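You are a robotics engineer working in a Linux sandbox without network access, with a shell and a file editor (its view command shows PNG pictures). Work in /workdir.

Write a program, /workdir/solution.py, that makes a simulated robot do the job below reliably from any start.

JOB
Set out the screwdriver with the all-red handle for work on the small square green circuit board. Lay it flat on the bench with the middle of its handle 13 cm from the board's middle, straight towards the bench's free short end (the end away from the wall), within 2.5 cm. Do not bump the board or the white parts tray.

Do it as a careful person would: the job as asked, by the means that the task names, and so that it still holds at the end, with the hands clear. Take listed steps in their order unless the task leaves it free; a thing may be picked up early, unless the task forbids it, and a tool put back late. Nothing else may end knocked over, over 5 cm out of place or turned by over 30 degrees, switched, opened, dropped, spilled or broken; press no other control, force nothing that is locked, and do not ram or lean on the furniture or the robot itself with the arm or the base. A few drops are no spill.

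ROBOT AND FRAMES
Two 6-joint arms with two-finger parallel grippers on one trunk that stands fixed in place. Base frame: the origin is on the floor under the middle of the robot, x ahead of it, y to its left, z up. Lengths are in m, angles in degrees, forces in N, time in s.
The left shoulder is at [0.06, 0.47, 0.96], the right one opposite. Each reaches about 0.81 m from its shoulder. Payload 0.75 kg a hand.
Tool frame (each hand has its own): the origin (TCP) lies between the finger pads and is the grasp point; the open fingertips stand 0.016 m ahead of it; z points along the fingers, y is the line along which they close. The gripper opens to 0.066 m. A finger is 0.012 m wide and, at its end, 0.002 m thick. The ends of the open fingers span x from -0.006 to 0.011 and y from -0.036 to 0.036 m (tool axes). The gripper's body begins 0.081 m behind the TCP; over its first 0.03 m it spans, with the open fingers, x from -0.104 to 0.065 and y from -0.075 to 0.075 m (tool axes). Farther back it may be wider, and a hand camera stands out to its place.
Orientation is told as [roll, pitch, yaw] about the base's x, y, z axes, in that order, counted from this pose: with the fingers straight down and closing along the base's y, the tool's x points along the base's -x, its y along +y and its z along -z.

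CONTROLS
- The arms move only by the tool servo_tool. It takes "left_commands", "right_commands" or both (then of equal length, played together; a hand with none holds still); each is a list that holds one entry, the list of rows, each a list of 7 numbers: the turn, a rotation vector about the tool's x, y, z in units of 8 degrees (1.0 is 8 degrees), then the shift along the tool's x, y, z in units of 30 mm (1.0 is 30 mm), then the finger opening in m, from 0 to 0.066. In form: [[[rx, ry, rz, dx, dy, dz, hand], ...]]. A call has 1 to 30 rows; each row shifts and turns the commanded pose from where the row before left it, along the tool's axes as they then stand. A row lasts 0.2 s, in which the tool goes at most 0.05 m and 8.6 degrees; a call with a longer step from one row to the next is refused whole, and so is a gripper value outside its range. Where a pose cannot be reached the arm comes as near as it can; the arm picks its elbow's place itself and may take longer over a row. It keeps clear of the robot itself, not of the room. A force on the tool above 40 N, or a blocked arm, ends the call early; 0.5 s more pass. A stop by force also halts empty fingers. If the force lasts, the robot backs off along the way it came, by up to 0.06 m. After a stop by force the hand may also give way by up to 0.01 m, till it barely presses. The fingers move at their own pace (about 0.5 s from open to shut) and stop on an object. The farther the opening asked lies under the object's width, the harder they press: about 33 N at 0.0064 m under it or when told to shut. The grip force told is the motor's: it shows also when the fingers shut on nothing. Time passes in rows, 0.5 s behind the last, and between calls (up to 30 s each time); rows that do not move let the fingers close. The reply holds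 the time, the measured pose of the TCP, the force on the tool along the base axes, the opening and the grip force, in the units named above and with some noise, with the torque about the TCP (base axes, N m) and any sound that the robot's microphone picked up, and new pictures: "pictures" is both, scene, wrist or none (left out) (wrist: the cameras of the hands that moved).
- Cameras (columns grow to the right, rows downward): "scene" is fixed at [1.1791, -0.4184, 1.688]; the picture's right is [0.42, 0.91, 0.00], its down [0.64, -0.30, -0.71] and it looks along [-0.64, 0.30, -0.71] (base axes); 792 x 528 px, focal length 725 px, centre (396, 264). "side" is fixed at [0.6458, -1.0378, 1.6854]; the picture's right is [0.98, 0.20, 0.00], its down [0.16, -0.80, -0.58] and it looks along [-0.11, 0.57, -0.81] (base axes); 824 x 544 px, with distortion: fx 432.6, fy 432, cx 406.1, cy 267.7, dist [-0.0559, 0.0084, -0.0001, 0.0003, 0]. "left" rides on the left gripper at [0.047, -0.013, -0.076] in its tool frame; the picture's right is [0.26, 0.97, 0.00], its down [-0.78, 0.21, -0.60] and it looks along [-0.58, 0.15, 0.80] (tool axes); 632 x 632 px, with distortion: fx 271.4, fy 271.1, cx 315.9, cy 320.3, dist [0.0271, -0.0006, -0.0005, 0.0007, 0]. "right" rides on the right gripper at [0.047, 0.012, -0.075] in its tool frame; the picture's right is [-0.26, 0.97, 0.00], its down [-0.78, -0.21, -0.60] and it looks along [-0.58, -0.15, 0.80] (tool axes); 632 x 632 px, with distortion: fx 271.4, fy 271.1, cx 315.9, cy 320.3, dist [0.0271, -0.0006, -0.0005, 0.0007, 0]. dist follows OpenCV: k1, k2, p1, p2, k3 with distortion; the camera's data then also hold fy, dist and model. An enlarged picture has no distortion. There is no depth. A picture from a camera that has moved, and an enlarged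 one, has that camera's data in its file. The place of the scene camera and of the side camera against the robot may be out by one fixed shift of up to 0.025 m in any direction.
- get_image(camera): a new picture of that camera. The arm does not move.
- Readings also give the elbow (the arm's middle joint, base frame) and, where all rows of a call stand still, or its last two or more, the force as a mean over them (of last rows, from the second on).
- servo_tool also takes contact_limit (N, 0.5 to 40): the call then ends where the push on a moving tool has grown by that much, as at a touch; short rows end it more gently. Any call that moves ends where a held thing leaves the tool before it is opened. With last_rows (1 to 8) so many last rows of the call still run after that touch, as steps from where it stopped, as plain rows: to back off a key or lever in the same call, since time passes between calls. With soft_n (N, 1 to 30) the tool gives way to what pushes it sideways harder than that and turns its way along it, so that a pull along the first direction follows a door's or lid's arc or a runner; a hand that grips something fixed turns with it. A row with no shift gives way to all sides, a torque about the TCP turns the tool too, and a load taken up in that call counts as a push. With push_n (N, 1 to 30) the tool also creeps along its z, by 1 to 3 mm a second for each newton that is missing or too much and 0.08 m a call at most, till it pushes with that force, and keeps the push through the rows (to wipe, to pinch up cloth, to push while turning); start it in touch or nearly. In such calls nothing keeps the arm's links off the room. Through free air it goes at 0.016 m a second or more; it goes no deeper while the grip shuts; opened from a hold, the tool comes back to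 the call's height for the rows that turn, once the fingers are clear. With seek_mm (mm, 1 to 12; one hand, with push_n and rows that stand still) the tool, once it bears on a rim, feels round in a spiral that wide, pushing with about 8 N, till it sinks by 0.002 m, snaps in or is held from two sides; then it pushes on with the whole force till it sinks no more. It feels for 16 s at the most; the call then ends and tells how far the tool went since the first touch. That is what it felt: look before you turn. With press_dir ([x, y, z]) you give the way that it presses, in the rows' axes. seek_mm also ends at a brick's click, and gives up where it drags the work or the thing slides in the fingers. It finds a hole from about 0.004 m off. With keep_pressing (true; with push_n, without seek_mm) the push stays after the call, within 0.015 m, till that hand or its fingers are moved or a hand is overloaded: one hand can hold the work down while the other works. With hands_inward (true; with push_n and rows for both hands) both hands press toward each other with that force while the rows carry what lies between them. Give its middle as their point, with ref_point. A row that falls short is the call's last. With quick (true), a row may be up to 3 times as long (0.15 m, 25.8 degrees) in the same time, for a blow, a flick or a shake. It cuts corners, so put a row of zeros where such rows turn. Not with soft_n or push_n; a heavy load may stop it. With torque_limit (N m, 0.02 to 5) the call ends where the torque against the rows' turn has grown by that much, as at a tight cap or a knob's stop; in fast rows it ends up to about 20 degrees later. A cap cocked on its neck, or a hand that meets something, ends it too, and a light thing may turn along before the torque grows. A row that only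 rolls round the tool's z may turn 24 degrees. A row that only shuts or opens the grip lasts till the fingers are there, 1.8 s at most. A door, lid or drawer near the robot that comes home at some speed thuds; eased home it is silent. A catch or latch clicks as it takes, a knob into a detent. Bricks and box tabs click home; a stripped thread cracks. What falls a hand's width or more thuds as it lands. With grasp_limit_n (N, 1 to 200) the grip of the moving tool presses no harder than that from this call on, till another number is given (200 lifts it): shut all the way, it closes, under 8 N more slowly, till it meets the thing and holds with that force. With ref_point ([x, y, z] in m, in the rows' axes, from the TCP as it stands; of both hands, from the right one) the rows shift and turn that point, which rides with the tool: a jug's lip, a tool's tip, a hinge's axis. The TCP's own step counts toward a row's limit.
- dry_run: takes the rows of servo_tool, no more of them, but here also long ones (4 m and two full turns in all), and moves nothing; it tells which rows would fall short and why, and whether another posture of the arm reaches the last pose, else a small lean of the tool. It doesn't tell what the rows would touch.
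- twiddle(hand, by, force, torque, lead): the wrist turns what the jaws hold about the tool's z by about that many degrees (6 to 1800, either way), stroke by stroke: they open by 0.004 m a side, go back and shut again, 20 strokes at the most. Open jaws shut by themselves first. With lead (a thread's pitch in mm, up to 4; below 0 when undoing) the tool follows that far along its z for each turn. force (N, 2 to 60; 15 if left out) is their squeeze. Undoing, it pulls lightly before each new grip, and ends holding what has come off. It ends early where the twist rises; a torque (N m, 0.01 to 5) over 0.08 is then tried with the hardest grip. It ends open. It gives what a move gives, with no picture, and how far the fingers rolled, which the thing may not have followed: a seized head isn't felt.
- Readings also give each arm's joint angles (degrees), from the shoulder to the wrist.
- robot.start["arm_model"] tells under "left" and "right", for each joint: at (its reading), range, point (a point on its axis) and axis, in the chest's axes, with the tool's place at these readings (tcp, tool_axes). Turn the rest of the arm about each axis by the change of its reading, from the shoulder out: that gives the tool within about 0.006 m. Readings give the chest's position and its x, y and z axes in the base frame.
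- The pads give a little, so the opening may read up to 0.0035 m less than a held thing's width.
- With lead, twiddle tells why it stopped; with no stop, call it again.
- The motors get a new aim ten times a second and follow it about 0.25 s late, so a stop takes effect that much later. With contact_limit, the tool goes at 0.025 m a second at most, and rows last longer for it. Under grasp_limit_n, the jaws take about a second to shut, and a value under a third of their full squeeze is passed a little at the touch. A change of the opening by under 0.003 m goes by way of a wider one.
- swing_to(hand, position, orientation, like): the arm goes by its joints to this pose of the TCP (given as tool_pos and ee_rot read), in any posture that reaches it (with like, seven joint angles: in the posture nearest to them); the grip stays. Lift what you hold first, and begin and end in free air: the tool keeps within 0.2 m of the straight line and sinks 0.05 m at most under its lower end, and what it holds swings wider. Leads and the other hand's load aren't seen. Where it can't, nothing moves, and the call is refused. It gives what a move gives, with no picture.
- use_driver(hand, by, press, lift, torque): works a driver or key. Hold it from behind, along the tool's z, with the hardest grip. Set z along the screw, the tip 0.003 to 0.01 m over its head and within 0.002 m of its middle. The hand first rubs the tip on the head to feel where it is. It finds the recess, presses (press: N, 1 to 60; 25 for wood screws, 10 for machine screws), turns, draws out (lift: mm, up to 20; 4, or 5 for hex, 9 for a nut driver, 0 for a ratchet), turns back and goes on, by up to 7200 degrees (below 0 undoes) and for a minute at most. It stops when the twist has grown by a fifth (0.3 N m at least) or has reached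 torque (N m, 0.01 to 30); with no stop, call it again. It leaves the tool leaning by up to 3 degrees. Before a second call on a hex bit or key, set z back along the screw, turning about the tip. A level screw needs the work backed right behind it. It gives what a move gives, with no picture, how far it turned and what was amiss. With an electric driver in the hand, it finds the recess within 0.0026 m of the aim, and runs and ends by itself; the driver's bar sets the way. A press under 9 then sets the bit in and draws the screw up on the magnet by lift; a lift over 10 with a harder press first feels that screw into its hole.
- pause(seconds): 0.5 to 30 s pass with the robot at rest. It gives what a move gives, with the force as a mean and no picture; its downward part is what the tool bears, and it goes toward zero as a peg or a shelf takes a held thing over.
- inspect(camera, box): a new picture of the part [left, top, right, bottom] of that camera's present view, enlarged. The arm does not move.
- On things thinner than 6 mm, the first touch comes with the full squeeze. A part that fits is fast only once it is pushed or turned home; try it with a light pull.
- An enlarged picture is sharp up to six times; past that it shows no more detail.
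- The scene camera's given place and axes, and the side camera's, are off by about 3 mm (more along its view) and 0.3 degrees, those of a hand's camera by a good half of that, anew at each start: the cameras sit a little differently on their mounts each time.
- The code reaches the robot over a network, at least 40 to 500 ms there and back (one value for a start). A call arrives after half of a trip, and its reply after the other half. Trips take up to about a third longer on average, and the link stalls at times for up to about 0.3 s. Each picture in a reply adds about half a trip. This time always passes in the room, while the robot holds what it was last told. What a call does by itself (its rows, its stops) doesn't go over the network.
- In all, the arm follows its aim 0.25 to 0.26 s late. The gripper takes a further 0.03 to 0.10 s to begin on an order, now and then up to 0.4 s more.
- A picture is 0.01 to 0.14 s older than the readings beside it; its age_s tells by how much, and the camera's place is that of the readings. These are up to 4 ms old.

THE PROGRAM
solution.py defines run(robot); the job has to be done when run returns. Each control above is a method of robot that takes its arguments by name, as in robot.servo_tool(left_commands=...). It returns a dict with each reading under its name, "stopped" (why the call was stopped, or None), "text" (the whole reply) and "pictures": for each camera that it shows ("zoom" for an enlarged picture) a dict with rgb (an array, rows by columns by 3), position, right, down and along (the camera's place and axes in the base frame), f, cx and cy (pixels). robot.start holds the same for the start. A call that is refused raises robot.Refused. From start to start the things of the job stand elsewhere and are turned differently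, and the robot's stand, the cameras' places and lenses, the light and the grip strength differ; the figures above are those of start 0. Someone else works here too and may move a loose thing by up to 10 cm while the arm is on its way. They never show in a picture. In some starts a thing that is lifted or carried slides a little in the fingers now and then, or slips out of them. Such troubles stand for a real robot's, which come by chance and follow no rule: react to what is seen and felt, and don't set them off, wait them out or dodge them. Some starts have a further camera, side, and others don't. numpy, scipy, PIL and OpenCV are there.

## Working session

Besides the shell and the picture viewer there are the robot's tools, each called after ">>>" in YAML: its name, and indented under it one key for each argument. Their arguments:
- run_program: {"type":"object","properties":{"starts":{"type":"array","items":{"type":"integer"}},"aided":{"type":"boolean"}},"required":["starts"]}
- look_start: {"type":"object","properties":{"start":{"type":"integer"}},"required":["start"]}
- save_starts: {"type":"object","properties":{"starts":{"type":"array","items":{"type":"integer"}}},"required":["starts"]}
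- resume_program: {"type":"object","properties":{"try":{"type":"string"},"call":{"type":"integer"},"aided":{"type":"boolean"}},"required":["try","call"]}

Start 0 reads:
t: 0.0
left_tool_pos: [0.3347, 0.1164, 1.0508]
left_ee_rot: [0.6, 0.5, 0.0]
left_contact_force: [0.3, 0.3, -0.4]
left_wrist_torque: [0.01, 0.0, 0.01]
left_gripper_width: 0.066
left_finger_force: 0.1
left_joint angles: [52.1, 18.5, 0.0, 66.8, 0.1, 95.5, 52.1]
left_elbow: [0.1524, 0.3491, 1.2279]
right_tool_pos: [0.2732, -0.0979, 1.078]
right_ee_rot: [-0.7, 0.4, 0.0]
right_contact_force: [-0.4, 0.4, 1.0]
right_wrist_torque: [-0.01, 0.02, 0.02]
right_gripper_width: 0.0659
right_finger_force: 0.0
right_joint angles: [60.2, 14.9, 0.0, 66.8, 0.0, 99.1, 60.1]
right_elbow: [0.1288, -0.3514, 1.2343]
chest position: [0.0002, -0.0, 0.9598]
chest axes: [[1.0, 0.0, 0.0], [0.0, 1.0, 0.0], [0.0, 0.0, 1.0]]
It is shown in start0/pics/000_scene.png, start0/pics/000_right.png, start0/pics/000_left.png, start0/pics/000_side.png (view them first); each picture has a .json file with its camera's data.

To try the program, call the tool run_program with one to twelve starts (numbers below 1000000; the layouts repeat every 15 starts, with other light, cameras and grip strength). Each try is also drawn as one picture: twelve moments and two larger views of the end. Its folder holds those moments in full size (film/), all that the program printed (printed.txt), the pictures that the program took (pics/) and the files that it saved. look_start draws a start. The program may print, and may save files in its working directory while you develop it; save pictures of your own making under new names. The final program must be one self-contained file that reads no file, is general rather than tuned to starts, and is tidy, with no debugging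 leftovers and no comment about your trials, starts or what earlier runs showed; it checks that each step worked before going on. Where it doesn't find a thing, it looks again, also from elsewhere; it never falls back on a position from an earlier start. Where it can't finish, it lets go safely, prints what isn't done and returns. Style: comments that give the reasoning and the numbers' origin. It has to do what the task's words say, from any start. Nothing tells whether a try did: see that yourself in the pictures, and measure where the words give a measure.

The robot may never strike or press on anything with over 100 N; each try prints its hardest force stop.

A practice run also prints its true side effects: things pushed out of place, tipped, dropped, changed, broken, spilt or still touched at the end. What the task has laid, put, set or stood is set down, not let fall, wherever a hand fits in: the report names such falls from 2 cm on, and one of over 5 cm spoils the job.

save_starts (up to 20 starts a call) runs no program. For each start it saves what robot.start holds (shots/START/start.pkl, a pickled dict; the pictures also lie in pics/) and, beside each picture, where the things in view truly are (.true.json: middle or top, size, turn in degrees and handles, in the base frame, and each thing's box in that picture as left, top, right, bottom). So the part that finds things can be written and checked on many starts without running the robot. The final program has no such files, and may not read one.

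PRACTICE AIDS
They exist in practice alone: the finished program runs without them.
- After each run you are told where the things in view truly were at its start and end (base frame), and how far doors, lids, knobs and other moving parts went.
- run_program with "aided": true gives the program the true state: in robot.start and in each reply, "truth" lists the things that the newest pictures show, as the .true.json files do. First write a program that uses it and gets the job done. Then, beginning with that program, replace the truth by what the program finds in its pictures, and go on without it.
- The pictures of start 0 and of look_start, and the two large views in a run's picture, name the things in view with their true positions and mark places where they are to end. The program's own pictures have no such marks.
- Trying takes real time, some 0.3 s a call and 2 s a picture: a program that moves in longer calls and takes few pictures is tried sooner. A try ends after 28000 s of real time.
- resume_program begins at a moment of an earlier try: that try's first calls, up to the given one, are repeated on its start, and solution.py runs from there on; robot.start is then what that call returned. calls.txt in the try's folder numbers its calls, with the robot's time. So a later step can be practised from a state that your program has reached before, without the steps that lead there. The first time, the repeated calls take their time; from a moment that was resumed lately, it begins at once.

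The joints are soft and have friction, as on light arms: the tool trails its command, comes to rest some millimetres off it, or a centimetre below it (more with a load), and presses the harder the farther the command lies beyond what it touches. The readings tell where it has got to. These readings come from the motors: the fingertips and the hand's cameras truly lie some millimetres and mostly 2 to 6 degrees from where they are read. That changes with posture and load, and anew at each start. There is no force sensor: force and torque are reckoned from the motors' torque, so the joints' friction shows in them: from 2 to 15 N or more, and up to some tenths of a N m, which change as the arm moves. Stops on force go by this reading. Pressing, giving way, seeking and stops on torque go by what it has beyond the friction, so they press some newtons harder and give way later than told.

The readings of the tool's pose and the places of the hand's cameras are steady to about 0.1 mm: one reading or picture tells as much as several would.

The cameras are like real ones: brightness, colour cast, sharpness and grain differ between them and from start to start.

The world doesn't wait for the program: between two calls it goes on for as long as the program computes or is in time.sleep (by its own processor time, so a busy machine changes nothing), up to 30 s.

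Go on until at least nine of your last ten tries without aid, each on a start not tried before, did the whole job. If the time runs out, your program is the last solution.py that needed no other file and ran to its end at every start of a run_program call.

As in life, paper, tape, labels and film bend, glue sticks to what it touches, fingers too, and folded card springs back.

```bash
cd /workdir; ls -laR . | head -50; cat start0/pics/*.json; nproc; python3 -V; pip list 2>/dev/null
```

```text
.:
total 16
drwxr-xr-x  4 agent agent 4096 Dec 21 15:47 .
drwxr-xr-x 22 root  root  4096 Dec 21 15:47 ..
drwxr-xr-x  2 agent agent 4096 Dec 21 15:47 pics
drwxr-xr-x  3 agent agent 4096 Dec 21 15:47 start0

./pics:
total 8
drwxr-xr-x 2 agent agent 4096 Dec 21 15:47 .
drwxr-xr-x 4 agent agent 4096 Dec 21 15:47 ..

./start0:
total 12
drwxr-xr-x 3 agent agent 4096 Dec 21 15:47 .
drwxr-xr-x 4 agent agent 4096 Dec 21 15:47 ..
drwxr-xr-x 2 agent agent 4096 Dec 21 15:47 pics

./start0/pics:
total 2112
drwxr-xr-x 2 agent agent   4096 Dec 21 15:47 .
drwxr-xr-x 3 agent agent   4096 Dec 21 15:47 ..
-rw-r--r-- 1 agent agent    277 Jan  1  1970 000_left.json
-rw-r--r-- 1 agent agent 500460 Jan  1  1970 000_left.png
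-rw-r--r-- 1 agent agent    279 Jan  1  1970 000_right.json
-rw-r--r-- 1 agent agent 447830 Jan  1  1970 000_right.png
-rw-r--r-- 1 agent agent    195 Jan  1  1970 000_scene.json
-rw-r--r-- 1 agent agent 601930 Jan  1  1970 000_scene.png
-rw-r--r-- 1 agent agent    276 Jan  1  1970 000_side.json
-rw-r--r-- 1 agent agent 578681 Jan  1  1970 000_side.png
{"position": [0.2886, 0.1032, 1.1271], "right": [-0.2573, 0.9663, 0.0109], "down": [0.7808, 0.2012, 0.5915], "along": [0.5694, 0.1607, -0.8062], "f": 271.4, "cx": 315.9, "cy": 320.3, "fy": 271.1, "dist": [0.0271, -0.0006, -0.0005, 0.0007, 0], "model": "radial", "age_s": 0.089}{"position": [0.2265, -0.0848, 1.1532], "right": [0.254, 0.9671, -0.0147], "down": [0.7802, -0.1958, 0.5941], "along": [0.5716, -0.1624, -0.8043], "f": 271.4, "cx": 315.9, "cy": 320.3, "fy": 271.1, "dist": [0.0271, -0.0006, -0.0005, 0.0007, 0], "model": "radial", "age_s": 0.117}{"position": [1.1791, -0.4184, 1.688], "right": [0.4235, 0.9059, 0.0], "down": [0.6421, -0.3002, -0.7054], "along": [-0.639, 0.2987, -0.7088], "f": 725.3, "cx": 396.0, "cy": 264.0, "age_s": 0.09}{"position": [0.6458, -1.0378, 1.6854], "right": [0.9804, 0.1972, 0.0], "down": [0.1605, -0.7979, -0.581], "along": [-0.1146, 0.5696, -0.8139], "f": 432.6, "cx": 406.1, "cy": 267.7, "fy": 432.0, "dist": [-0.0559, 0.0084, -0.0001, 0.0003, 0], "model": "radial", "age_s": 0.102}2
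Python 3.13.15
```

View /workdir/start0/pics/000_scene.png

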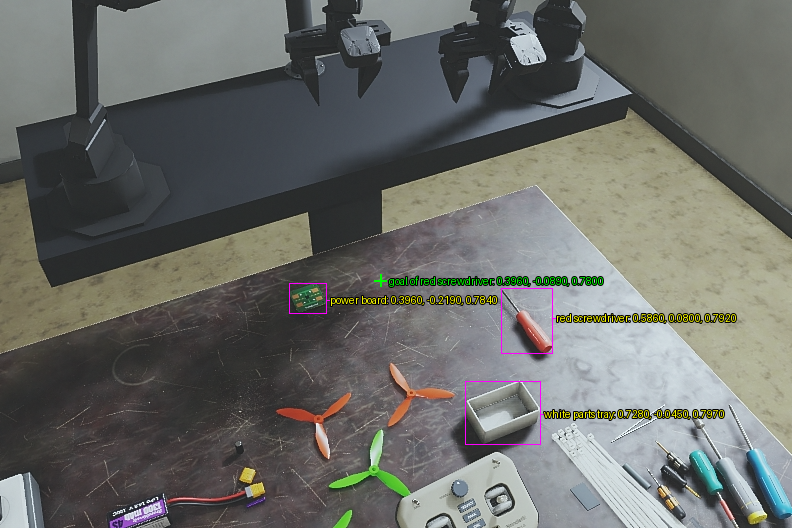

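View /workdir/start0/pics/000_side.png

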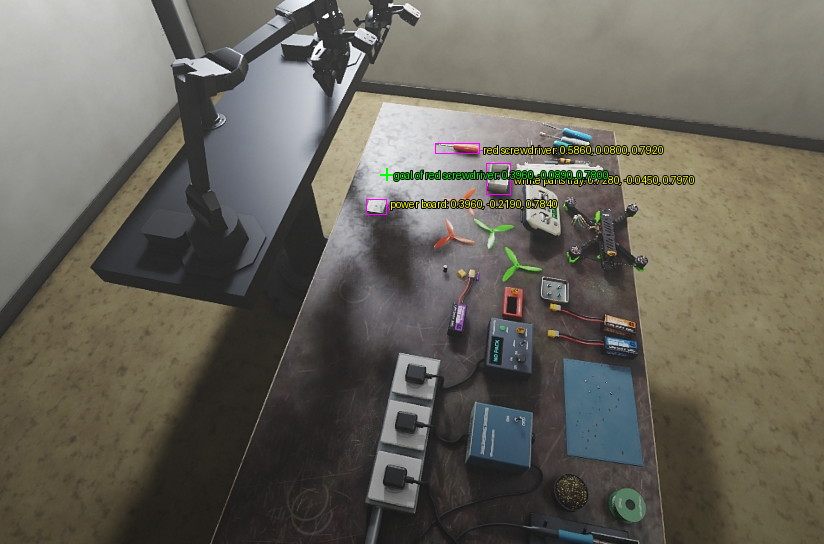

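View /workdir/start0/pics/000_left.png

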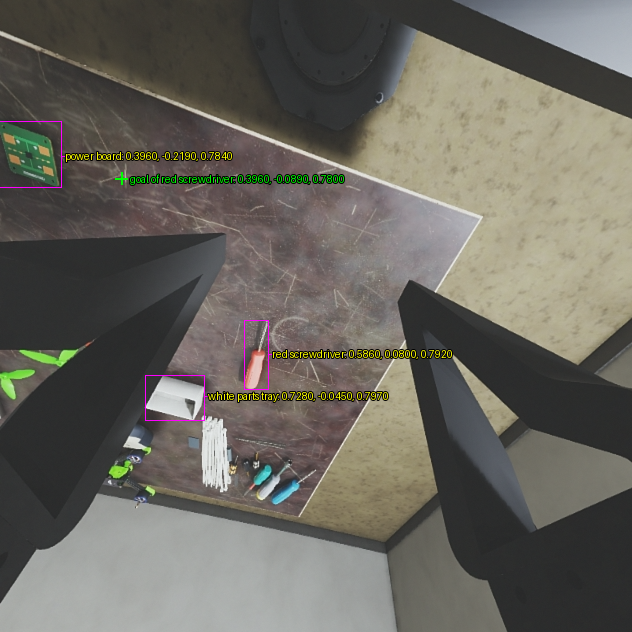

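View /workdir/start0/pics/000_right.png

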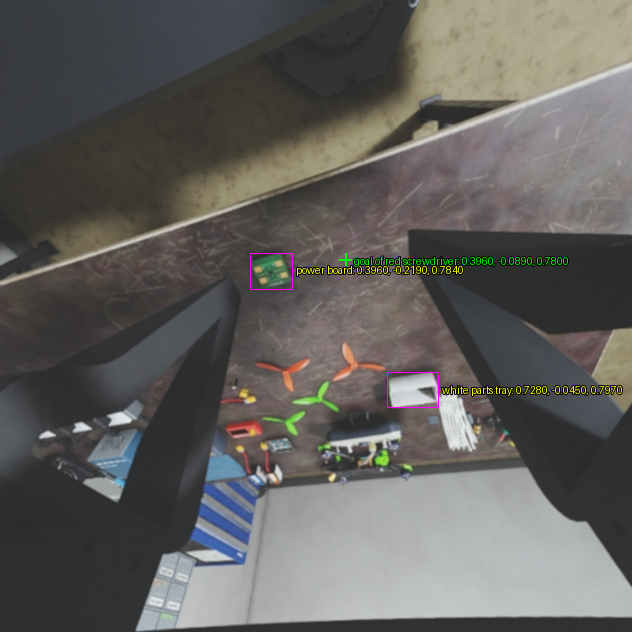

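>>> save_starts:
  starts: [0,1,2,3,4,5,6,7,8,9,10,11,12,13,14,15,16,17,18,19]

```text
shots/0: start.pkl, pics/000_scene.true.json, pics/000_right.true.json, pics/000_left.true.json, pics/000_side.true.json
shots/1: start.pkl, pics/000_scene.true.json, pics/000_right.true.json, pics/000_left.true.json, pics/000_side.true.json
shots/2: start.pkl, pics/000_scene.true.json, pics/000_right.true.json, pics/000_left.true.json, pics/000_side.true.json
shots/3: start.pkl, pics/000_scene.true.json, pics/000_right.true.json, pics/000_left.true.json, pics/000_side.true.json
shots/4: start.pkl, pics/000_scene.true.json, pics/000_right.true.json, pics/000_left.true.json, pics/000_side.true.json
shots/5: start.pkl, pics/000_scene.true.json, pics/000_right.true.json, pics/000_left.true.json, pics/000_side.true.json
shots/6: start.pkl, pics/000_scene.true.json, pics/000_right.true.json, pics/000_left.true.json, pics/000_side.true.json
shots/7: start.pkl, pics/000_scene.true.json, pics/000_right.true.json, pics/000_left.true.json, pics/000_side.true.json
shots/8: start.pkl, pics/000_scene.true.json, pics/000_right.true.json, pics/000_left.true.json, pics/000_side.true.json
shots/9: start.pkl, pics/000_scene.true.json, pics/000_right.true.json, pics/000_left.true.json, pics/000_side.true.json
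shots/10: start.pkl, pics/000_scene.true.json, pics/000_right.true.json, pics/000_left.true.json, pics/000_side.true.json
shots/11: start.pkl, pics/000_scene.true.json, pics/000_right.true.json, pics/000_left.true.json, pics/000_side.true.json
shots/12: start.pkl, pics/000_scene.true.json, pics/000_right.true.json, pics/000_left.true.json, pics/000_side.true.json
shots/13: start.pkl, pics/000_scene.true.json, pics/000_right.true.json, pics/000_left.true.json, pics/000_side.true.json
shots/14: start.pkl, pics/000_scene.true.json, pics/000_right.true.json, pics/000_left.true.json, pics/000_side.true.json
shots/15: start.pkl, pics/000_scene.true.json, pics/000_right.true.json, pics/000_left.true.json, pics/000_side.true.json
shots/16: start.pkl, pics/000_scene.true.json, pics/000_right.true.json, pics/000_left.true.json, pics/000_side.true.json
shots/17: start.pkl, pics/000_scene.true.json, pics/000_right.true.json, pics/000_left.true.json, pics/000_side.true.json
shots/18: start.pkl, pics/000_scene.true.json, pics/000_right.true.json, pics/000_left.true.json, pics/000_side.true.json
shots/19: start.pkl, pics/000_scene.true.json, pics/000_right.true.json, pics/000_left.true.json, pics/000_side.true.json
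```

```bash
cd /workdir; ls shots/0 shots/0/pics; cat shots/0/pics/*.true.json; python3 -c "
import pickle,numpy as np
s=pickle.load(open('shots/0/start.pkl','rb'))
for k,v in s.items():
    if k=='pictures':
        for c,p in v.items(): print(c,{a:(b.shape if a=='rgb' else b) for a,b in p.items()})
    else: print(k,':',v)
"; python3 -c "import cv2,scipy,numpy,PIL;print(cv2.__version__,scipy.__version__,numpy.__version__)"; python3 -c "import matplotlib"; python3 -c "import sklearn"; python3 -c "import torch"
```

```text
shots/0:
pics
start.pkl

shots/0/pics:
000_left.json
000_left.png
000_left.true.json
000_right.json
000_right.png
000_right.true.json
000_scene.json
000_scene.png
000_scene.true.json
000_side.json
000_side.png
000_side.true.json
{"time_s": 0.0, "things": [{"name": "red screwdriver", "centre": [0.586, 0.08, 0.792], "size": [0.139, 0.027, 0.023], "yaw": -180.0, "tilt": 0, "foot_top_z": [0.78, 0.803], "box": [244, 320, 268, 389]}, {"name": "bare bench edge", "top": [0.425, -0.33, 0.78], "size": [1.16, 0.25], "yaw": 90.0}, {"name": "power board", "centre": [0.396, -0.219, 0.784], "size": [0.05, 0.05, 0.009], "yaw": 90.0, "tilt": 0, "foot_top_z": [0.78, 0.789], "box": [-2, 121, 61, 187]}, {"name": "white parts tray", "centre": [0.728, -0.045, 0.797], "size": [0.056, 0.09, 0.034], "yaw": 179.0, "tilt": 0, "foot_top_z": [0.78, 0.814], "box": [145, 375, 204, 420]}]}{"time_s": 0.0, "things": [{"name": "red screwdriver", "centre": [0.586, 0.08, 0.792], "size": [0.139, 0.027, 0.023], "yaw": -180.0, "tilt": 0, "foot_top_z": [0.78, 0.803]}, {"name": "bare bench edge", "top": [0.425, -0.33, 0.78], "size": [1.16, 0.25], "yaw": 90.0}, {"name": "power board", "centre": [0.396, -0.219, 0.784], "size": [0.05, 0.05, 0.009], "yaw": 90.0, "tilt": 0, "foot_top_z": [0.78, 0.789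], "box": [250, 253, 292, 289]}, {"name": "white parts tray", "centre": [0.728, -0.045, 0.797], "size": [0.056, 0.09, 0.034], "yaw": 179.0, "tilt": 0, "foot_top_z": [0.78, 0.814], "box": [387, 372, 438, 407]}]}{"time_s": 0.0, "things": [{"name": "red screwdriver", "centre": [0.586, 0.08, 0.792], "size": [0.139, 0.027, 0.023], "yaw": -180.0, "tilt": 0, "foot_top_z": [0.78, 0.803], "box": [501, 288, 552, 353]}, {"name": "bare bench edge", "top": [0.425, -0.33, 0.78], "size": [1.16, 0.25], "yaw": 90.0}, {"name": "power board", "centre": [0.396, -0.219, 0.784], "size": [0.05, 0.05, 0.009], "yaw": 90.0, "tilt": 0, "foot_top_z": [0.78, 0.789], "box": [289, 283, 326, 313]}, {"name": "white parts tray", "centre": [0.728, -0.045, 0.797], "size": [0.056, 0.09, 0.034], "yaw": 179.0, "tilt": 0, "foot_top_z": [0.78, 0.814], "box": [465, 381, 540, 444]}]}{"time_s": 0.0, "things": [{"name": "red screwdriver", "centre": [0.586, 0.08, 0.792], "size": [0.139, 0.027, 0.023], "yaw": -180.0, "tilt": 0, "foot_top_z": [0.78, 0.803], "box": [435, 143, 479, 153]}, {"name": "bare bench edge", "top": [0.425, -0.33, 0.78], "size": [1.16, 0.25], "yaw": 90.0}, {"name": "power board", "centre": [0.396, -0.219, 0.784], "size": [0.05, 0.05, 0.009], "yaw": 90.0, "tilt": 0, "foot_top_z": [0.78, 0.789], "box": [366, 199, 386, 214]}, {"name": "white parts tray", "centre": [0.728, -0.045, 0.797], "size": [0.056, 0.09, 0.034], "yaw": 179.0, "tilt": 0, "foot_top_z": [0.78, 0.814], "box": [486, 163, 510, 194]}]}stopped : None
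text : t: 0.0
left_tool_pos: [0.3347, 0.1164, 1.0508]
left_ee_rot: [0.6, 0.5, 0.0]
left_contact_force: [0.3, 0.3, -0.4]
left_wrist_torque: [0.01, 0.0, 0.01]
left_gripper_width: 0.066
left_finger_force: 0.1
left_joint angles: [52.1, 18.5, 0.0, 66.8, 0.1, 95.5, 52.1]
left_elbow: [0.1524, 0.3491, 1.2279]
right_tool_pos: [0.2732, -0.0979, 1.078]
right_ee_rot: [-0.7, 0.4, 0.0]
right_contact_force: [-0.4, 0.4, 1.0]
right_wrist_torque: [-0.01, 0.02, 0.02]
right_gripper_width: 0.0659
right_finger_force: 0.0
right_joint angles: [60.2, 14.9, 0.0, 66.8, 0.0, 99.1, 60.1]
right_elbow: [0.1288, -0.3514, 1.2343]
chest position: [0.0002, -0.0, 0.9598]
chest axes: [[1.0, 0.0, 0.0], [0.0, 1.0, 0.0], [0.0, 0.0, 1.0]]
t : 0.0
left_tool_pos : [0.3347, 0.1164, 1.0508]
left_ee_rot : [0.6, 0.5, 0.0]
left_contact_force : [0.3, 0.3, -0.4]
left_wrist_torque : [0.01, 0.0, 0.01]
left_gripper_width : 0.066
left_finger_force : 0.1
left_joint angles : [52.1, 18.5, 0.0, 66.8, 0.1, 95.5, 52.1]
left_elbow : [0.1524, 0.3491, 1.2279]
right_tool_pos : [0.2732, -0.0979, 1.078]
right_ee_rot : [-0.7, 0.4, 0.0]
right_contact_force : [-0.4, 0.4, 1.0]
right_wrist_torque : [-0.01, 0.02, 0.02]
right_gripper_width : 0.0659
right_finger_force : 0.0
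right_joint angles : [60.2, 14.9, 0.0, 66.8, 0.0, 99.1, 60.1]
right_elbow : [0.1288, -0.3514, 1.2343]
chest position : [0.0002, -0.0, 0.9598]
chest axes : [[1.0, 0.0, 0.0], [0.0, 1.0, 0.0], [0.0, 0.0, 1.0]]
scene {'position': array([ 1.1791, -0.4184,  1.688 ]), 'right': array([0.4235, 0.9059, 0.    ]), 'down': array([ 0.6421, -0.3002, -0.7054]), 'along': array([-0.639 ,  0.2987, -0.7088]), 'f': 725.3, 'cx': 396.0, 'cy': 264.0, 'age_s': 0.09, 'rgb': (528, 792, 3)}
right {'position': array([ 0.2265, -0.0848,  1.1532]), 'right': array([ 0.254 ,  0.9671, -0.0147]), 'down': array([ 0.7802, -0.1958,  0.5941]), 'along': array([ 0.5716, -0.1624, -0.8043]), 'f': 271.4, 'cx': 315.9, 'cy': 320.3, 'fy': 271.1, 'dist': array([ 0.0271, -0.0006, -0.0005,  0.0007,  0.    ]), 'model': 'radial', 'age_s': 0.117, 'rgb': (632, 632, 3)}
left {'position': array([0.2886, 0.1032, 1.1271]), 'right': array([-0.2573,  0.9663,  0.0109]), 'down': array([0.7808, 0.2012, 0.5915]), 'along': array([ 0.5694,  0.1607, -0.8062]), 'f': 271.4, 'cx': 315.9, 'cy': 320.3, 'fy': 271.1, 'dist': array([ 0.0271, -0.0006, -0.0005,  0.0007,  0.    ]), 'model': 'radial', 'age_s': 0.089, 'rgb': (632, 632, 3)}
side {'position': array([ 0.6458, -1.0378,  1.6854]), 'right': array([0.9804, 0.1972, 0.    ]), 'down': array([ 0.1605, -0.7979, -0.581 ]), 'along': array([-0.1146,  0.5696, -0.8139]), 'f': 432.6, 'cx': 406.1, 'cy': 267.7, 'fy': 432.0, 'dist': array([-0.0559,  0.0084, -0.0001,  0.0003,  0.    ]), 'model': 'radial', 'age_s': 0.102, 'rgb': (544, 824, 3)}
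arm_model : {'left': {'at': [52.14, 18.48, 0.0, 66.77, 0.08, 95.53, 52.09], 'range': [[-175.0, 175.0], [-104.0, 70.0], [0.0, 0.0], [2.0, 178.0], [-175.0, 175.0], [-105.0, 126.0], [-175.0, 175.0]], 'point': [[0.06, 0.47, -0.0481], [0.06, 0.47, 0.0], [0.06, 0.47, 0.0], [0.153, 0.3503, 0.2656], [0.2753, 0.1929, 0.2822], [0.3365, 0.1143, 0.2905], [0.3355, 0.1153, 0.1857]], 'axis': [[0.0, 0.0, -1.0], [0.7896, 0.6137, 0.0], [0.0, 0.0, 0.0], [0.7896, 0.6137, 0.0], [-0.6116, 0.7869, -0.0827], [0.7896, 0.6136, -0.0013], [0.0095, -0.0101, 0.9999]], 'slides': [False, False, False, False, False, False, False], 'tcp': [0.3347, 0.1163, 0.0907], 'tool_axes': [[-1.0, 0.0002, 0.0087], [0.0003, 0.9999, 0.0101], [-0.0087, 0.0101, -0.9999]]}, 'right': {'at': [60.19, 14.9, 0.0, 66.83, 0.03, 99.06, 60.13], 'range': [[-175.0, 175.0], [-104.0, 70.0], [0.0, 0.0], [2.0, 178.0], [-175.0, 175.0], [-105.0, 126.0], [-175.0, 175.0]], 'point': [[0.06, -0.47, -0.048], [0.06, -0.47, 0.0], [0.06, -0.47, 0.0], [0.1269, -0.3531, 0.2746], [0.2253, -0.1814, 0.3034], [0.2745, -0.0955, 0.3178], [0.2737, -0.0968, 0.213]], 'axis': [[0.0, 0.0, 1.0], [-0.8677, 0.4971, 0.0], [0.0, 0.0, 0.0], [-0.8677, 0.4971, 0.0], [0.4919, 0.8587, 0.1439], [-0.8678, 0.497, 0.0005], [-0.0073, -0.0117, -0.9999]], 'slides': [False, False, False, False, False, False, False], 'tcp': [0.2731, -0.0979, 0.118], 'tool_axes': [[-1.0, -0.0004, 0.0065], [-0.0005, 0.9999, -0.0117], [-0.0065, -0.0117, -0.9999]]}}
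4.12.0 1.16.1 2.3.5Traceback (most recent call last):
  File "<string>", line 1, in <module>
    import matplotlib
ModuleNotFoundError: No module named 'matplotlib'
Traceback (most recent call last):
  File "<string>", line 1, in <module>
    import sklearn
ModuleNotFoundError: No module named 'sklearn'
Traceback (most recent call last):
  File "<string>", line 1, in <module>
    import torch
ModuleNotFoundError: No module named 'torch'
```

```bash
cd /workdir; cat > summ.py <<'E'
import pickle,json,numpy as np,cv2,sys
for i in range(20):
    s=pickle.load(open(f'shots/{i}/start.pkl','rb'))
    th={}
    for c in s['pictures']:
        for t in json.load(open(f'shots/{i}/pics/000_{c}.true.json'))['things']: th[t['name']]=t
    print(i,list(s['pictures']),s['left_tool_pos'],s['right_tool_pos'],s['chest position'],s['chest axes'][0],'scene',s['pictures']['scene']['position'],s['pictures']['scene']['f'])
    for n,t in th.items(): print('    ',n,t.get('centre',t.get('top')),t['size'],t['yaw'])
ims=[cv2.imread(f'shots/{i}/pics/000_scene.png') for i in range(20)]
print([i.shape for i in ims])
for k in range(0,20,6):
    b=[cv2.resize(i,(792,528)) for i in ims[k:k+6]]
    for j,x in enumerate(b): cv2.putText(x,str(k+j),(10,30),0,1,(0,255,255),2)
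    while len(b)<6:b.append(b[0]*0)
    cv2.imwrite(f'pics/m{k}.png',np.vstack([np.hstack(b[j:j+2]) for j in (0,2,4)]))
E
python3 summ.py
```

```text
0 ['scene', 'right', 'left', 'side'] [0.3347, 0.1164, 1.0508] [0.2732, -0.0979, 1.078] [0.0002, -0.0, 0.9598] [1.0, 0.0, 0.0] scene [ 1.1791 -0.4184  1.688 ] 725.3
     red screwdriver [0.586, 0.08, 0.792] [0.139, 0.027, 0.023] -180.0
     bare bench edge [0.425, -0.33, 0.78] [1.16, 0.25] 90.0
     power board [0.396, -0.219, 0.784] [0.05, 0.05, 0.009] 90.0
     white parts tray [0.728, -0.045, 0.797] [0.056, 0.09, 0.034] 179.0
1 ['scene', 'right', 'left', 'side'] [0.3458, 0.0778, 1.0327] [0.3705, -0.2777, 1.0245] [0.0001, 0.0001, 0.9599] [1.0, 0.0, 0.0] scene [ 1.3314 -0.5876  1.4821] 725.3
     red screwdriver [0.643, -0.146, 0.792] [0.139, 0.027, 0.023] -180.0
     bare bench edge [0.425, -0.43, 0.78] [1.16, 0.25] 90.0
     power board [0.385, -0.178, 0.784] [0.05, 0.05, 0.009] 90.0
     white parts tray [0.715, -0.082, 0.797] [0.056, 0.09, 0.034] -81.0
     orange left-turning propeller [0.626, -0.25, 0.783] [0.101, 0.111, 0.007] -171.0
     orange right-turning propeller [0.611, -0.392, 0.783] [0.101, 0.111, 0.007] -134.0
     capacitor [0.621, -0.501, 0.79] [0.01, 0.01, 0.02] -170.0
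     green left-turning propeller [0.715, -0.342, 0.783] [0.101, 0.111, 0.007] 152.0
     spare battery connector [0.663, -0.503, 0.784] [0.008, 0.016, 0.016] 131.0
2 ['scene', 'right', 'left', 'side'] [0.3238, 0.7211, 1.054] [0.3253, -0.1395, 1.0119] [0.0001, -0.0, 0.9599] [1.0, 0.0, 0.0] scene [ 0.3041 -1.1098  1.593 ] 437.0
     red screwdriver [0.638, 0.11, 0.792] [0.139, 0.027, 0.023] -180.0
     bare bench edge [0.475, -0.28, 0.78] [1.16, 0.25] 90.0
     power board [0.466, -0.226, 0.784] [0.05, 0.05, 0.009] 90.0
     white parts tray [0.78, 0.019, 0.797] [0.056, 0.09, 0.034] 6.0
     orange right-turning propeller [0.661, -0.242, 0.783] [0.101, 0.111, 0.007] -134.0
     orange left-turning propeller [0.676, -0.1, 0.783] [0.101, 0.111, 0.007] -171.0
3 ['scene', 'right', 'left', 'side'] [0.3691, 0.1954, 0.976] [0.3375, -0.1067, 1.037] [0.0, 0.0001, 0.9598] [1.0, 0.0, 0.0] scene [0.646  0.3405 1.7534] 642.2
     red screwdriver [0.585, 0.114, 0.792] [0.139, 0.027, 0.023] -180.0
     bare bench edge [0.425, -0.28, 0.78] [1.16, 0.25] 90.0
     power board [0.375, -0.145, 0.784] [0.05, 0.05, 0.009] 90.0
     white parts tray [0.707, 0.017, 0.797] [0.056, 0.09, 0.034] 70.0
     orange left-turning propeller [0.626, -0.1, 0.783] [0.101, 0.111, 0.007] -171.0
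     orange right-turning propeller [0.611, -0.242, 0.783] [0.101, 0.111, 0.007] -134.0
     capacitor [0.621, -0.351, 0.79] [0.01, 0.01, 0.02] -170.0
4 ['scene', 'right', 'left', 'side'] [0.3043, 0.1821, 1.0746] [0.3452, -0.0772, 0.992] [0.0, -0.0, 0.96] [1.0, 0.0004, 0.0] scene [0.6784 0.2735 1.76  ] 630.7
     red screwdriver [0.567, 0.099, 0.792] [0.139, 0.027, 0.023] -180.0
     bare bench edge [0.425, -0.33, 0.78] [1.16, 0.25] 90.0
     power board [0.422, -0.111, 0.784] [0.05, 0.05, 0.009] 90.0
     white parts tray [0.669, -0.016, 0.797] [0.056, 0.09, 0.034] 105.0
     orange left-turning propeller [0.626, -0.15, 0.783] [0.101, 0.111, 0.007] -171.0
     orange right-turning propeller [0.611, -0.292, 0.783] [0.101, 0.111, 0.007] -134.0
5 ['scene', 'right', 'left', 'side'] [0.3459, 0.0752, 0.9978] [0.4001, -0.2781, 1.0687] [-0.0, -0.0002, 0.9599] [1.0, 0.0, 0.0] scene [1.5732 0.1074 1.6068] 725.3
     red screwdriver [0.55, -0.032, 0.792] [0.139, 0.027, 0.023] -180.0
     bare bench edge [0.425, -0.38, 0.78] [1.16, 0.25] 90.0
     power board [0.41, -0.323, 0.784] [0.05, 0.05, 0.009] 90.0
     white parts tray [0.708, -0.041, 0.797] [0.056, 0.09, 0.034] -57.0
     orange right-turning propeller [0.611, -0.342, 0.783] [0.101, 0.111, 0.007] -134.0
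     orange left-turning propeller [0.626, -0.2, 0.783] [0.101, 0.111, 0.007] -171.0
     capacitor [0.621, -0.451, 0.79] [0.01, 0.01, 0.02] -170.0
     spare battery connector [0.663, -0.453, 0.784] [0.008, 0.016, 0.016] 131.0
     green left-turning propeller [0.715, -0.292, 0.783] [0.101, 0.111, 0.007] 152.0
     purple battery plug [0.689, -0.451, 0.784] [0.008, 0.016, 0.024] 96.0
     purple standoff [0.705, -0.454, 0.783] [0.025, 0.006, 0.005] 90.0
6 ['scene', 'right', 'left', 'side'] [0.3781, 0.1788, 0.9884] [0.3266, -0.1372, 1.0432] [-0.0001, 0.0001, 0.96] [1.0, 0.0, 0.0] scene [0.8357 0.4336 1.6147] 725.3
     red screwdriver [0.554, 0.154, 0.792] [0.139, 0.027, 0.023] -180.0
     bare bench edge [0.425, -0.28, 0.78] [1.16, 0.25] 90.0
     power board [0.417, -0.216, 0.784] [0.05, 0.05, 0.009] 90.0
     white parts tray [0.728, 0.042, 0.797] [0.056, 0.09, 0.034] -9.0
     orange right-turning propeller [0.611, -0.242, 0.783] [0.101, 0.111, 0.007] -134.0
     orange left-turning propeller [0.626, -0.1, 0.783] [0.101, 0.111, 0.007] -171.0
     capacitor [0.621, -0.351, 0.79] [0.01, 0.01, 0.02] -170.0
7 ['scene', 'right', 'left', 'side'] [0.3704, 0.1931, 0.986] [0.2736, -0.0968, 1.0721] [0.0, 0.0001, 0.9598] [1.0, 0.0, 0.0] scene [0.5768 0.4639 1.552 ] 596.2
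     red screwdriver [0.602, 0.075, 0.792] [0.139, 0.027, 0.023] -180.0
     bare bench edge [0.475, -0.38, 0.78] [1.16, 0.25] 90.0
     power board [0.442, -0.227, 0.784] [0.05, 0.05, 0.009] 90.0
     white parts tray [0.769, -0.016, 0.797] [0.056, 0.09, 0.034] -8.0
8 ['scene', 'right', 'left', 'side'] [0.3122, 0.1679, 1.0639] [0.3227, -0.1457, 1.0053] [-0.0001, 0.0001, 0.96] [1.0, 0.0, 0.0] scene [0.5832 0.3274 1.7595] 544.4
     red screwdriver [0.61, 0.074, 0.792] [0.139, 0.027, 0.023] -180.0
     bare bench edge [0.475, -0.33, 0.78] [1.16, 0.25] 90.0
     power board [0.489, -0.124, 0.784] [0.05, 0.05, 0.009] 90.0
     white parts tray [0.786, -0.001, 0.797] [0.056, 0.09, 0.034] 180.0
     orange left-turning propeller [0.676, -0.15, 0.783] [0.101, 0.111, 0.007] -171.0
     orange right-turning propeller [0.661, -0.292, 0.783] [0.101, 0.111, 0.007] -134.0
9 ['scene', 'right', 'left', 'side'] [0.2703, 0.1056, 1.0629] [0.3341, -0.1171, 0.9783] [0.0, 0.0001, 0.96] [1.0, 0.0, 0.0] scene [ 0.1543 -1.0425  1.6915] 493.7
     red screwdriver [0.581, -0.039, 0.792] [0.139, 0.027, 0.023] -180.0
     bare bench edge [0.425, -0.38, 0.78] [1.16, 0.25] 90.0
     power board [0.431, -0.098, 0.784] [0.05, 0.05, 0.009] 90.0
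     white parts tray [0.694, 0.038, 0.797] [0.056, 0.09, 0.034] 174.0
     orange left-turning propeller [0.626, -0.2, 0.783] [0.101, 0.111, 0.007] -171.0
     orange right-turning propeller [0.611, -0.342, 0.783] [0.101, 0.111, 0.007] -134.0
10 ['scene', 'right', 'left', 'side'] [0.3288, 0.1315, 1.0531] [0.3409, -0.0957, 0.984] [0.0001, 0.0, 0.9602] [1.0, 0.0, 0.0] scene [ 1.3731 -0.088   1.4915] 725.3
     red screwdriver [0.639, 0.111, 0.792] [0.139, 0.027, 0.023] -180.0
     bare bench edge [0.425, -0.23, 0.78] [1.16, 0.25] 90.0
     power board [0.398, -0.176, 0.784] [0.05, 0.05, 0.009] 90.0
     white parts tray [0.776, 0.074, 0.797] [0.056, 0.09, 0.034] 92.0
     orange right-turning propeller [0.611, -0.192, 0.783] [0.101, 0.111, 0.007] -134.0
     orange left-turning propeller [0.626, -0.05, 0.783] [0.101, 0.111, 0.007] -171.0
     capacitor [0.621, -0.301, 0.79] [0.01, 0.01, 0.02] -170.0
     spare battery connector [0.663, -0.303, 0.784] [0.008, 0.016, 0.016] 131.0
     green left-turning propeller [0.715, -0.142, 0.783] [0.101, 0.111, 0.007] 152.0
11 ['scene', 'right', 'left', 'side'] [0.3696, 0.1956, 1.0172] [0.3259, -0.1386, 1.0546] [0.0001, 0.0, 0.9602] [1.0, 0.0, 0.0] scene [0.8644 0.3076 1.6539] 725.3
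     red screwdriver [0.553, -0.037, 0.792] [0.139, 0.027, 0.023] -180.0
     bare bench edge [0.425, -0.33, 0.78] [1.16, 0.25] 90.0
     power board [0.412, -0.093, 0.784] [0.05, 0.05, 0.009] 90.0
     white parts tray [0.676, 0.048, 0.797] [0.056, 0.09, 0.034] -40.0
     orange left-turning propeller [0.626, -0.15, 0.783] [0.101, 0.111, 0.007] -171.0
     orange right-turning propeller [0.611, -0.292, 0.783] [0.101, 0.111, 0.007] -134.0
12 ['scene', 'right', 'left', 'side'] [0.358, 0.2656, 1.056] [0.3412, -0.094, 1.008] [-0.0001, -0.0002, 0.96] [1.0, 0.0004, 0.0] scene [1.1004 0.5063 1.4852] 701.0
     red screwdriver [0.646, 0.157, 0.792] [0.139, 0.027, 0.023] -180.0
     bare bench edge [0.425, -0.13, 0.78] [1.16, 0.25] 90.0
     power board [0.421, -0.052, 0.784] [0.05, 0.05, 0.009] 90.0
     white parts tray [0.719, 0.297, 0.797] [0.056, 0.09, 0.034] -162.0
     orange right-turning propeller [0.611, -0.092, 0.783] [0.101, 0.111, 0.007] -134.0
     capacitor [0.621, -0.201, 0.79] [0.01, 0.01, 0.02] -170.0
     orange left-turning propeller [0.626, 0.05, 0.783] [0.101, 0.111, 0.007] -171.0
     spare battery connector [0.663, -0.203, 0.784] [0.008, 0.016, 0.016] 131.0
     purple battery plug [0.689, -0.201, 0.784] [0.008, 0.016, 0.024] 96.0Traceback (most recent call last):
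  File "/workdir/summ.py", line 8, in <module>
    for n,t in th.items(): print('    ',n,t.get('centre',t.get('top')),t['size'],t['yaw'])
                                                                       ~^^^^^^^^
KeyError: 'size'
```

```bash
cd /workdir; sed -i "s/t\['size'\],t\['yaw'\])/t.get('size'),t.get('yaw')) if any(w in n for w in ('screwd','board','tray','bench')) else None/" summ.py; python3 summ.py | tail -42; cat shots/12/pics/000_scene.true.json
```

```text
     white parts tray [0.676, 0.048, 0.797] [0.056, 0.09, 0.034] -40.0
12 ['scene', 'right', 'left', 'side'] [0.358, 0.2656, 1.056] [0.3412, -0.094, 1.008] [-0.0001, -0.0002, 0.96] [1.0, 0.0004, 0.0] scene [1.1004 0.5063 1.4852] 701.0
     red screwdriver [0.646, 0.157, 0.792] [0.139, 0.027, 0.023] -180.0
     bare bench edge [0.425, -0.13, 0.78] [1.16, 0.25] 90.0
     power board [0.421, -0.052, 0.784] [0.05, 0.05, 0.009] 90.0
     white parts tray [0.719, 0.297, 0.797] [0.056, 0.09, 0.034] -162.0
13 ['scene', 'right', 'left', 'side'] [0.3682, 0.1991, 1.0307] [0.3342, -0.1169, 1.0004] [0.0, 0.0, 0.9598] [1.0, 0.0, 0.0] scene [0.8021 0.1636 1.7919] 725.3
     red screwdriver [0.583, 0.055, 0.792] [0.139, 0.027, 0.023] -180.0
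     bare bench edge [0.475, -0.38, 0.78] [1.16, 0.25] 90.0
     power board [0.5, -0.157, 0.784] [0.05, 0.05, 0.009] 90.0
     white parts tray [0.732, -0.041, 0.797] [0.056, 0.09, 0.034] 83.0
14 ['scene', 'right', 'left', 'side'] [0.3229, 0.1449, 1.0377] [0.2618, -0.1247, 1.0713] [0.0001, -0.0, 0.9601] [1.0, 0.0, 0.0] scene [ 0.3972 -1.2065  1.506 ] 473.3
     red screwdriver [0.536, 0.018, 0.792] [0.139, 0.027, 0.023] -180.0
     bare bench edge [0.425, -0.33, 0.78] [1.16, 0.25] 90.0
     power board [0.391, -0.18, 0.784] [0.05, 0.05, 0.009] 90.0
     white parts tray [0.7, 0.002, 0.797] [0.056, 0.09, 0.034] -74.0
15 ['scene', 'right', 'left', 'side'] [0.3221, 0.1469, 1.0293] [0.3285, -0.1316, 0.9946] [-0.0001, 0.0, 0.96] [1.0, 0.0, 0.0] scene [1.021  0.3847 1.4522] 725.3
     red screwdriver [0.586, 0.08, 0.792] [0.139, 0.027, 0.023] -180.0
     bare bench edge [0.425, -0.33, 0.78] [1.16, 0.25] 90.0
     power board [0.396, -0.219, 0.784] [0.05, 0.05, 0.009] 90.0
     white parts tray [0.728, -0.045, 0.797] [0.056, 0.09, 0.034] 179.0
16 ['scene', 'right', 'left', 'side'] [0.3485, 0.0645, 1.0107] [0.3629, -0.2085, 1.0033] [0.0, 0.0002, 0.9601] [1.0, 0.0, 0.0] scene [ 1.5031 -0.3432  1.8529] 725.3
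     red screwdriver [0.643, -0.146, 0.792] [0.139, 0.027, 0.023] -180.0
     bare bench edge [0.425, -0.43, 0.78] [1.16, 0.25] 90.0
     power board [0.385, -0.178, 0.784] [0.05, 0.05, 0.009] 90.0
     white parts tray [0.715, -0.082, 0.797] [0.056, 0.09, 0.034] -81.0
17 ['scene', 'right', 'left', 'side'] [0.3229, 0.7209, 1.0312] [0.3727, -0.1896, 0.9976] [-0.0001, -0.0001, 0.96] [1.0, 0.0004, 0.0] scene [ 1.0226 -0.912   1.6994] 725.3
     red screwdriver [0.638, 0.11, 0.792] [0.139, 0.027, 0.023] -180.0
     bare bench edge [0.475, -0.28, 0.78] [1.16, 0.25] 90.0
     power board [0.466, -0.226, 0.784] [0.05, 0.05, 0.009] 90.0
     white parts tray [0.78, 0.019, 0.797] [0.056, 0.09, 0.034] 6.0
18 ['scene', 'right', 'left', 'side'] [0.3145, 0.1625, 1.04] [0.3364, -0.1091, 1.01] [-0.0, -0.0, 0.96] [1.0, 0.0, 0.0] scene [ 1.3407 -0.0764  1.4304] 725.3
     red screwdriver [0.585, 0.114, 0.792] [0.139, 0.027, 0.023] -180.0
     bare bench edge [0.425, -0.28, 0.78] [1.16, 0.25] 90.0
     power board [0.375, -0.145, 0.784] [0.05, 0.05, 0.009] 90.0
     white parts tray [0.707, 0.017, 0.797] [0.056, 0.09, 0.034] 70.0
19 ['scene', 'right', 'left', 'side'] [0.3067, 0.1781, 1.0671] [0.3922, -0.1441, 0.9534] [0.0002, 0.0, 0.9598] [1.0, 0.0, 0.0] scene [1.0669 0.2273 1.5695] 725.3
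     red screwdriver [0.567, 0.099, 0.792] [0.139, 0.027, 0.023] -180.0
     bare bench edge [0.425, -0.33, 0.78] [1.16, 0.25] 90.0
     power board [0.422, -0.111, 0.784] [0.05, 0.05, 0.009] 90.0
     white parts tray [0.669, -0.016, 0.797] [0.056, 0.09, 0.034] 105.0
[(528, 792, 3), (528, 792, 3), (528, 792, 3), (528, 792, 3), (528, 792, 3), (528, 792, 3), (528, 792, 3), (528, 792, 3), (528, 792, 3), (528, 792, 3), (528, 792, 3), (528, 792, 3), (528, 792, 3), (528, 792, 3), (528, 792, 3), (528, 792, 3), (528, 792, 3), (528, 792, 3), (528, 792, 3), (528, 792, 3)]
{"time_s": 0.0, "things": [{"name": "red screwdriver", "centre": [0.646, 0.157, 0.792], "size": [0.139, 0.027, 0.023], "yaw": -180.0, "tilt": 0, "foot_top_z": [0.78, 0.803], "box": [264, 351, 329, 437]}, {"name": "bare bench edge", "top": [0.425, -0.13, 0.78], "size": [1.16, 0.25], "yaw": 90.0}, {"name": "power board", "centre": [0.421, -0.052, 0.784], "size": [0.05, 0.05, 0.009], "yaw": 90.0, "tilt": 0, "foot_top_z": [0.78, 0.789], "box": [236, 231, 279, 259]}, {"name": "white parts tray", "centre": [0.719, 0.297, 0.797], "size": [0.056, 0.09, 0.034], "yaw": -162.0, "tilt": 0, "foot_top_z": [0.78, 0.814], "box": [333, 441, 421, 509]}, {"name": "orange right-turning propeller", "centre": [0.611, -0.092, 0.783], "size": [0.101, 0.111, 0.007], "yaw": -134.0, "tilt": 0, "foot_top_z": [0.78, 0.787], "box": [120, 295, 204, 353]}, {"name": "capacitor", "centre": [0.621, -0.201, 0.79], "size": [0.01, 0.01, 0.02], "yaw": -170.0, "tilt": 0, "foot_top_z": [0.78, 0.8], "box": [86, 289, 97, 304]}, {"name": "orange left-turning propeller", "centre": [0.626, 0.05, 0.783], "size": [0.101, 0.111, 0.007], "yaw": -171.0, "tilt": 0, "foot_top_z": [0.78, 0.787], "box": [186, 330, 263, 394]}, {"name": "spare battery connector", "centre":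 [0.663, -0.203, 0.784], "size": [0.008, 0.016, 0.016], "yaw": 131.0, "tilt": 90, "foot_top_z": [0.78, 0.788], "box": [63, 312, 77, 325]}, {"name": "purple battery plug", "centre": [0.689, -0.201, 0.784], "size": [0.008, 0.016, 0.024], "yaw": 96.0, "tilt": 90, "foot_top_z": [0.78, 0.788], "box": [46, 323, 68, 338]}, {"name": "battery lead", "centre": [0.676, -0.261, 0.79], "corners": [[0.668, -0.309, 0.804], [0.668, -0.309, 0.804], [0.685, -0.212, 0.784], [0.685, -0.212, 0.784]], "top_z": 0.805, "box": [5, 287, 52, 327]}, {"name": "battery lead", "centre": [0.684, -0.261, 0.79], "corners": [[0.675, -0.309, 0.804], [0.675, -0.309, 0.804], [0.692, -0.212, 0.784], [0.692, -0.212, 0.784]], "top_z": 0.805, "box": [1, 291, 48, 330]}, {"name": "purple standoff", "centre": [0.705, -0.204, 0.783], "size": [0.025, 0.006, 0.005], "yaw": 90.0, "tilt": 0, "foot_top_z": [0.78, 0.785], "box": [38, 334, 55, 343]}]}
```

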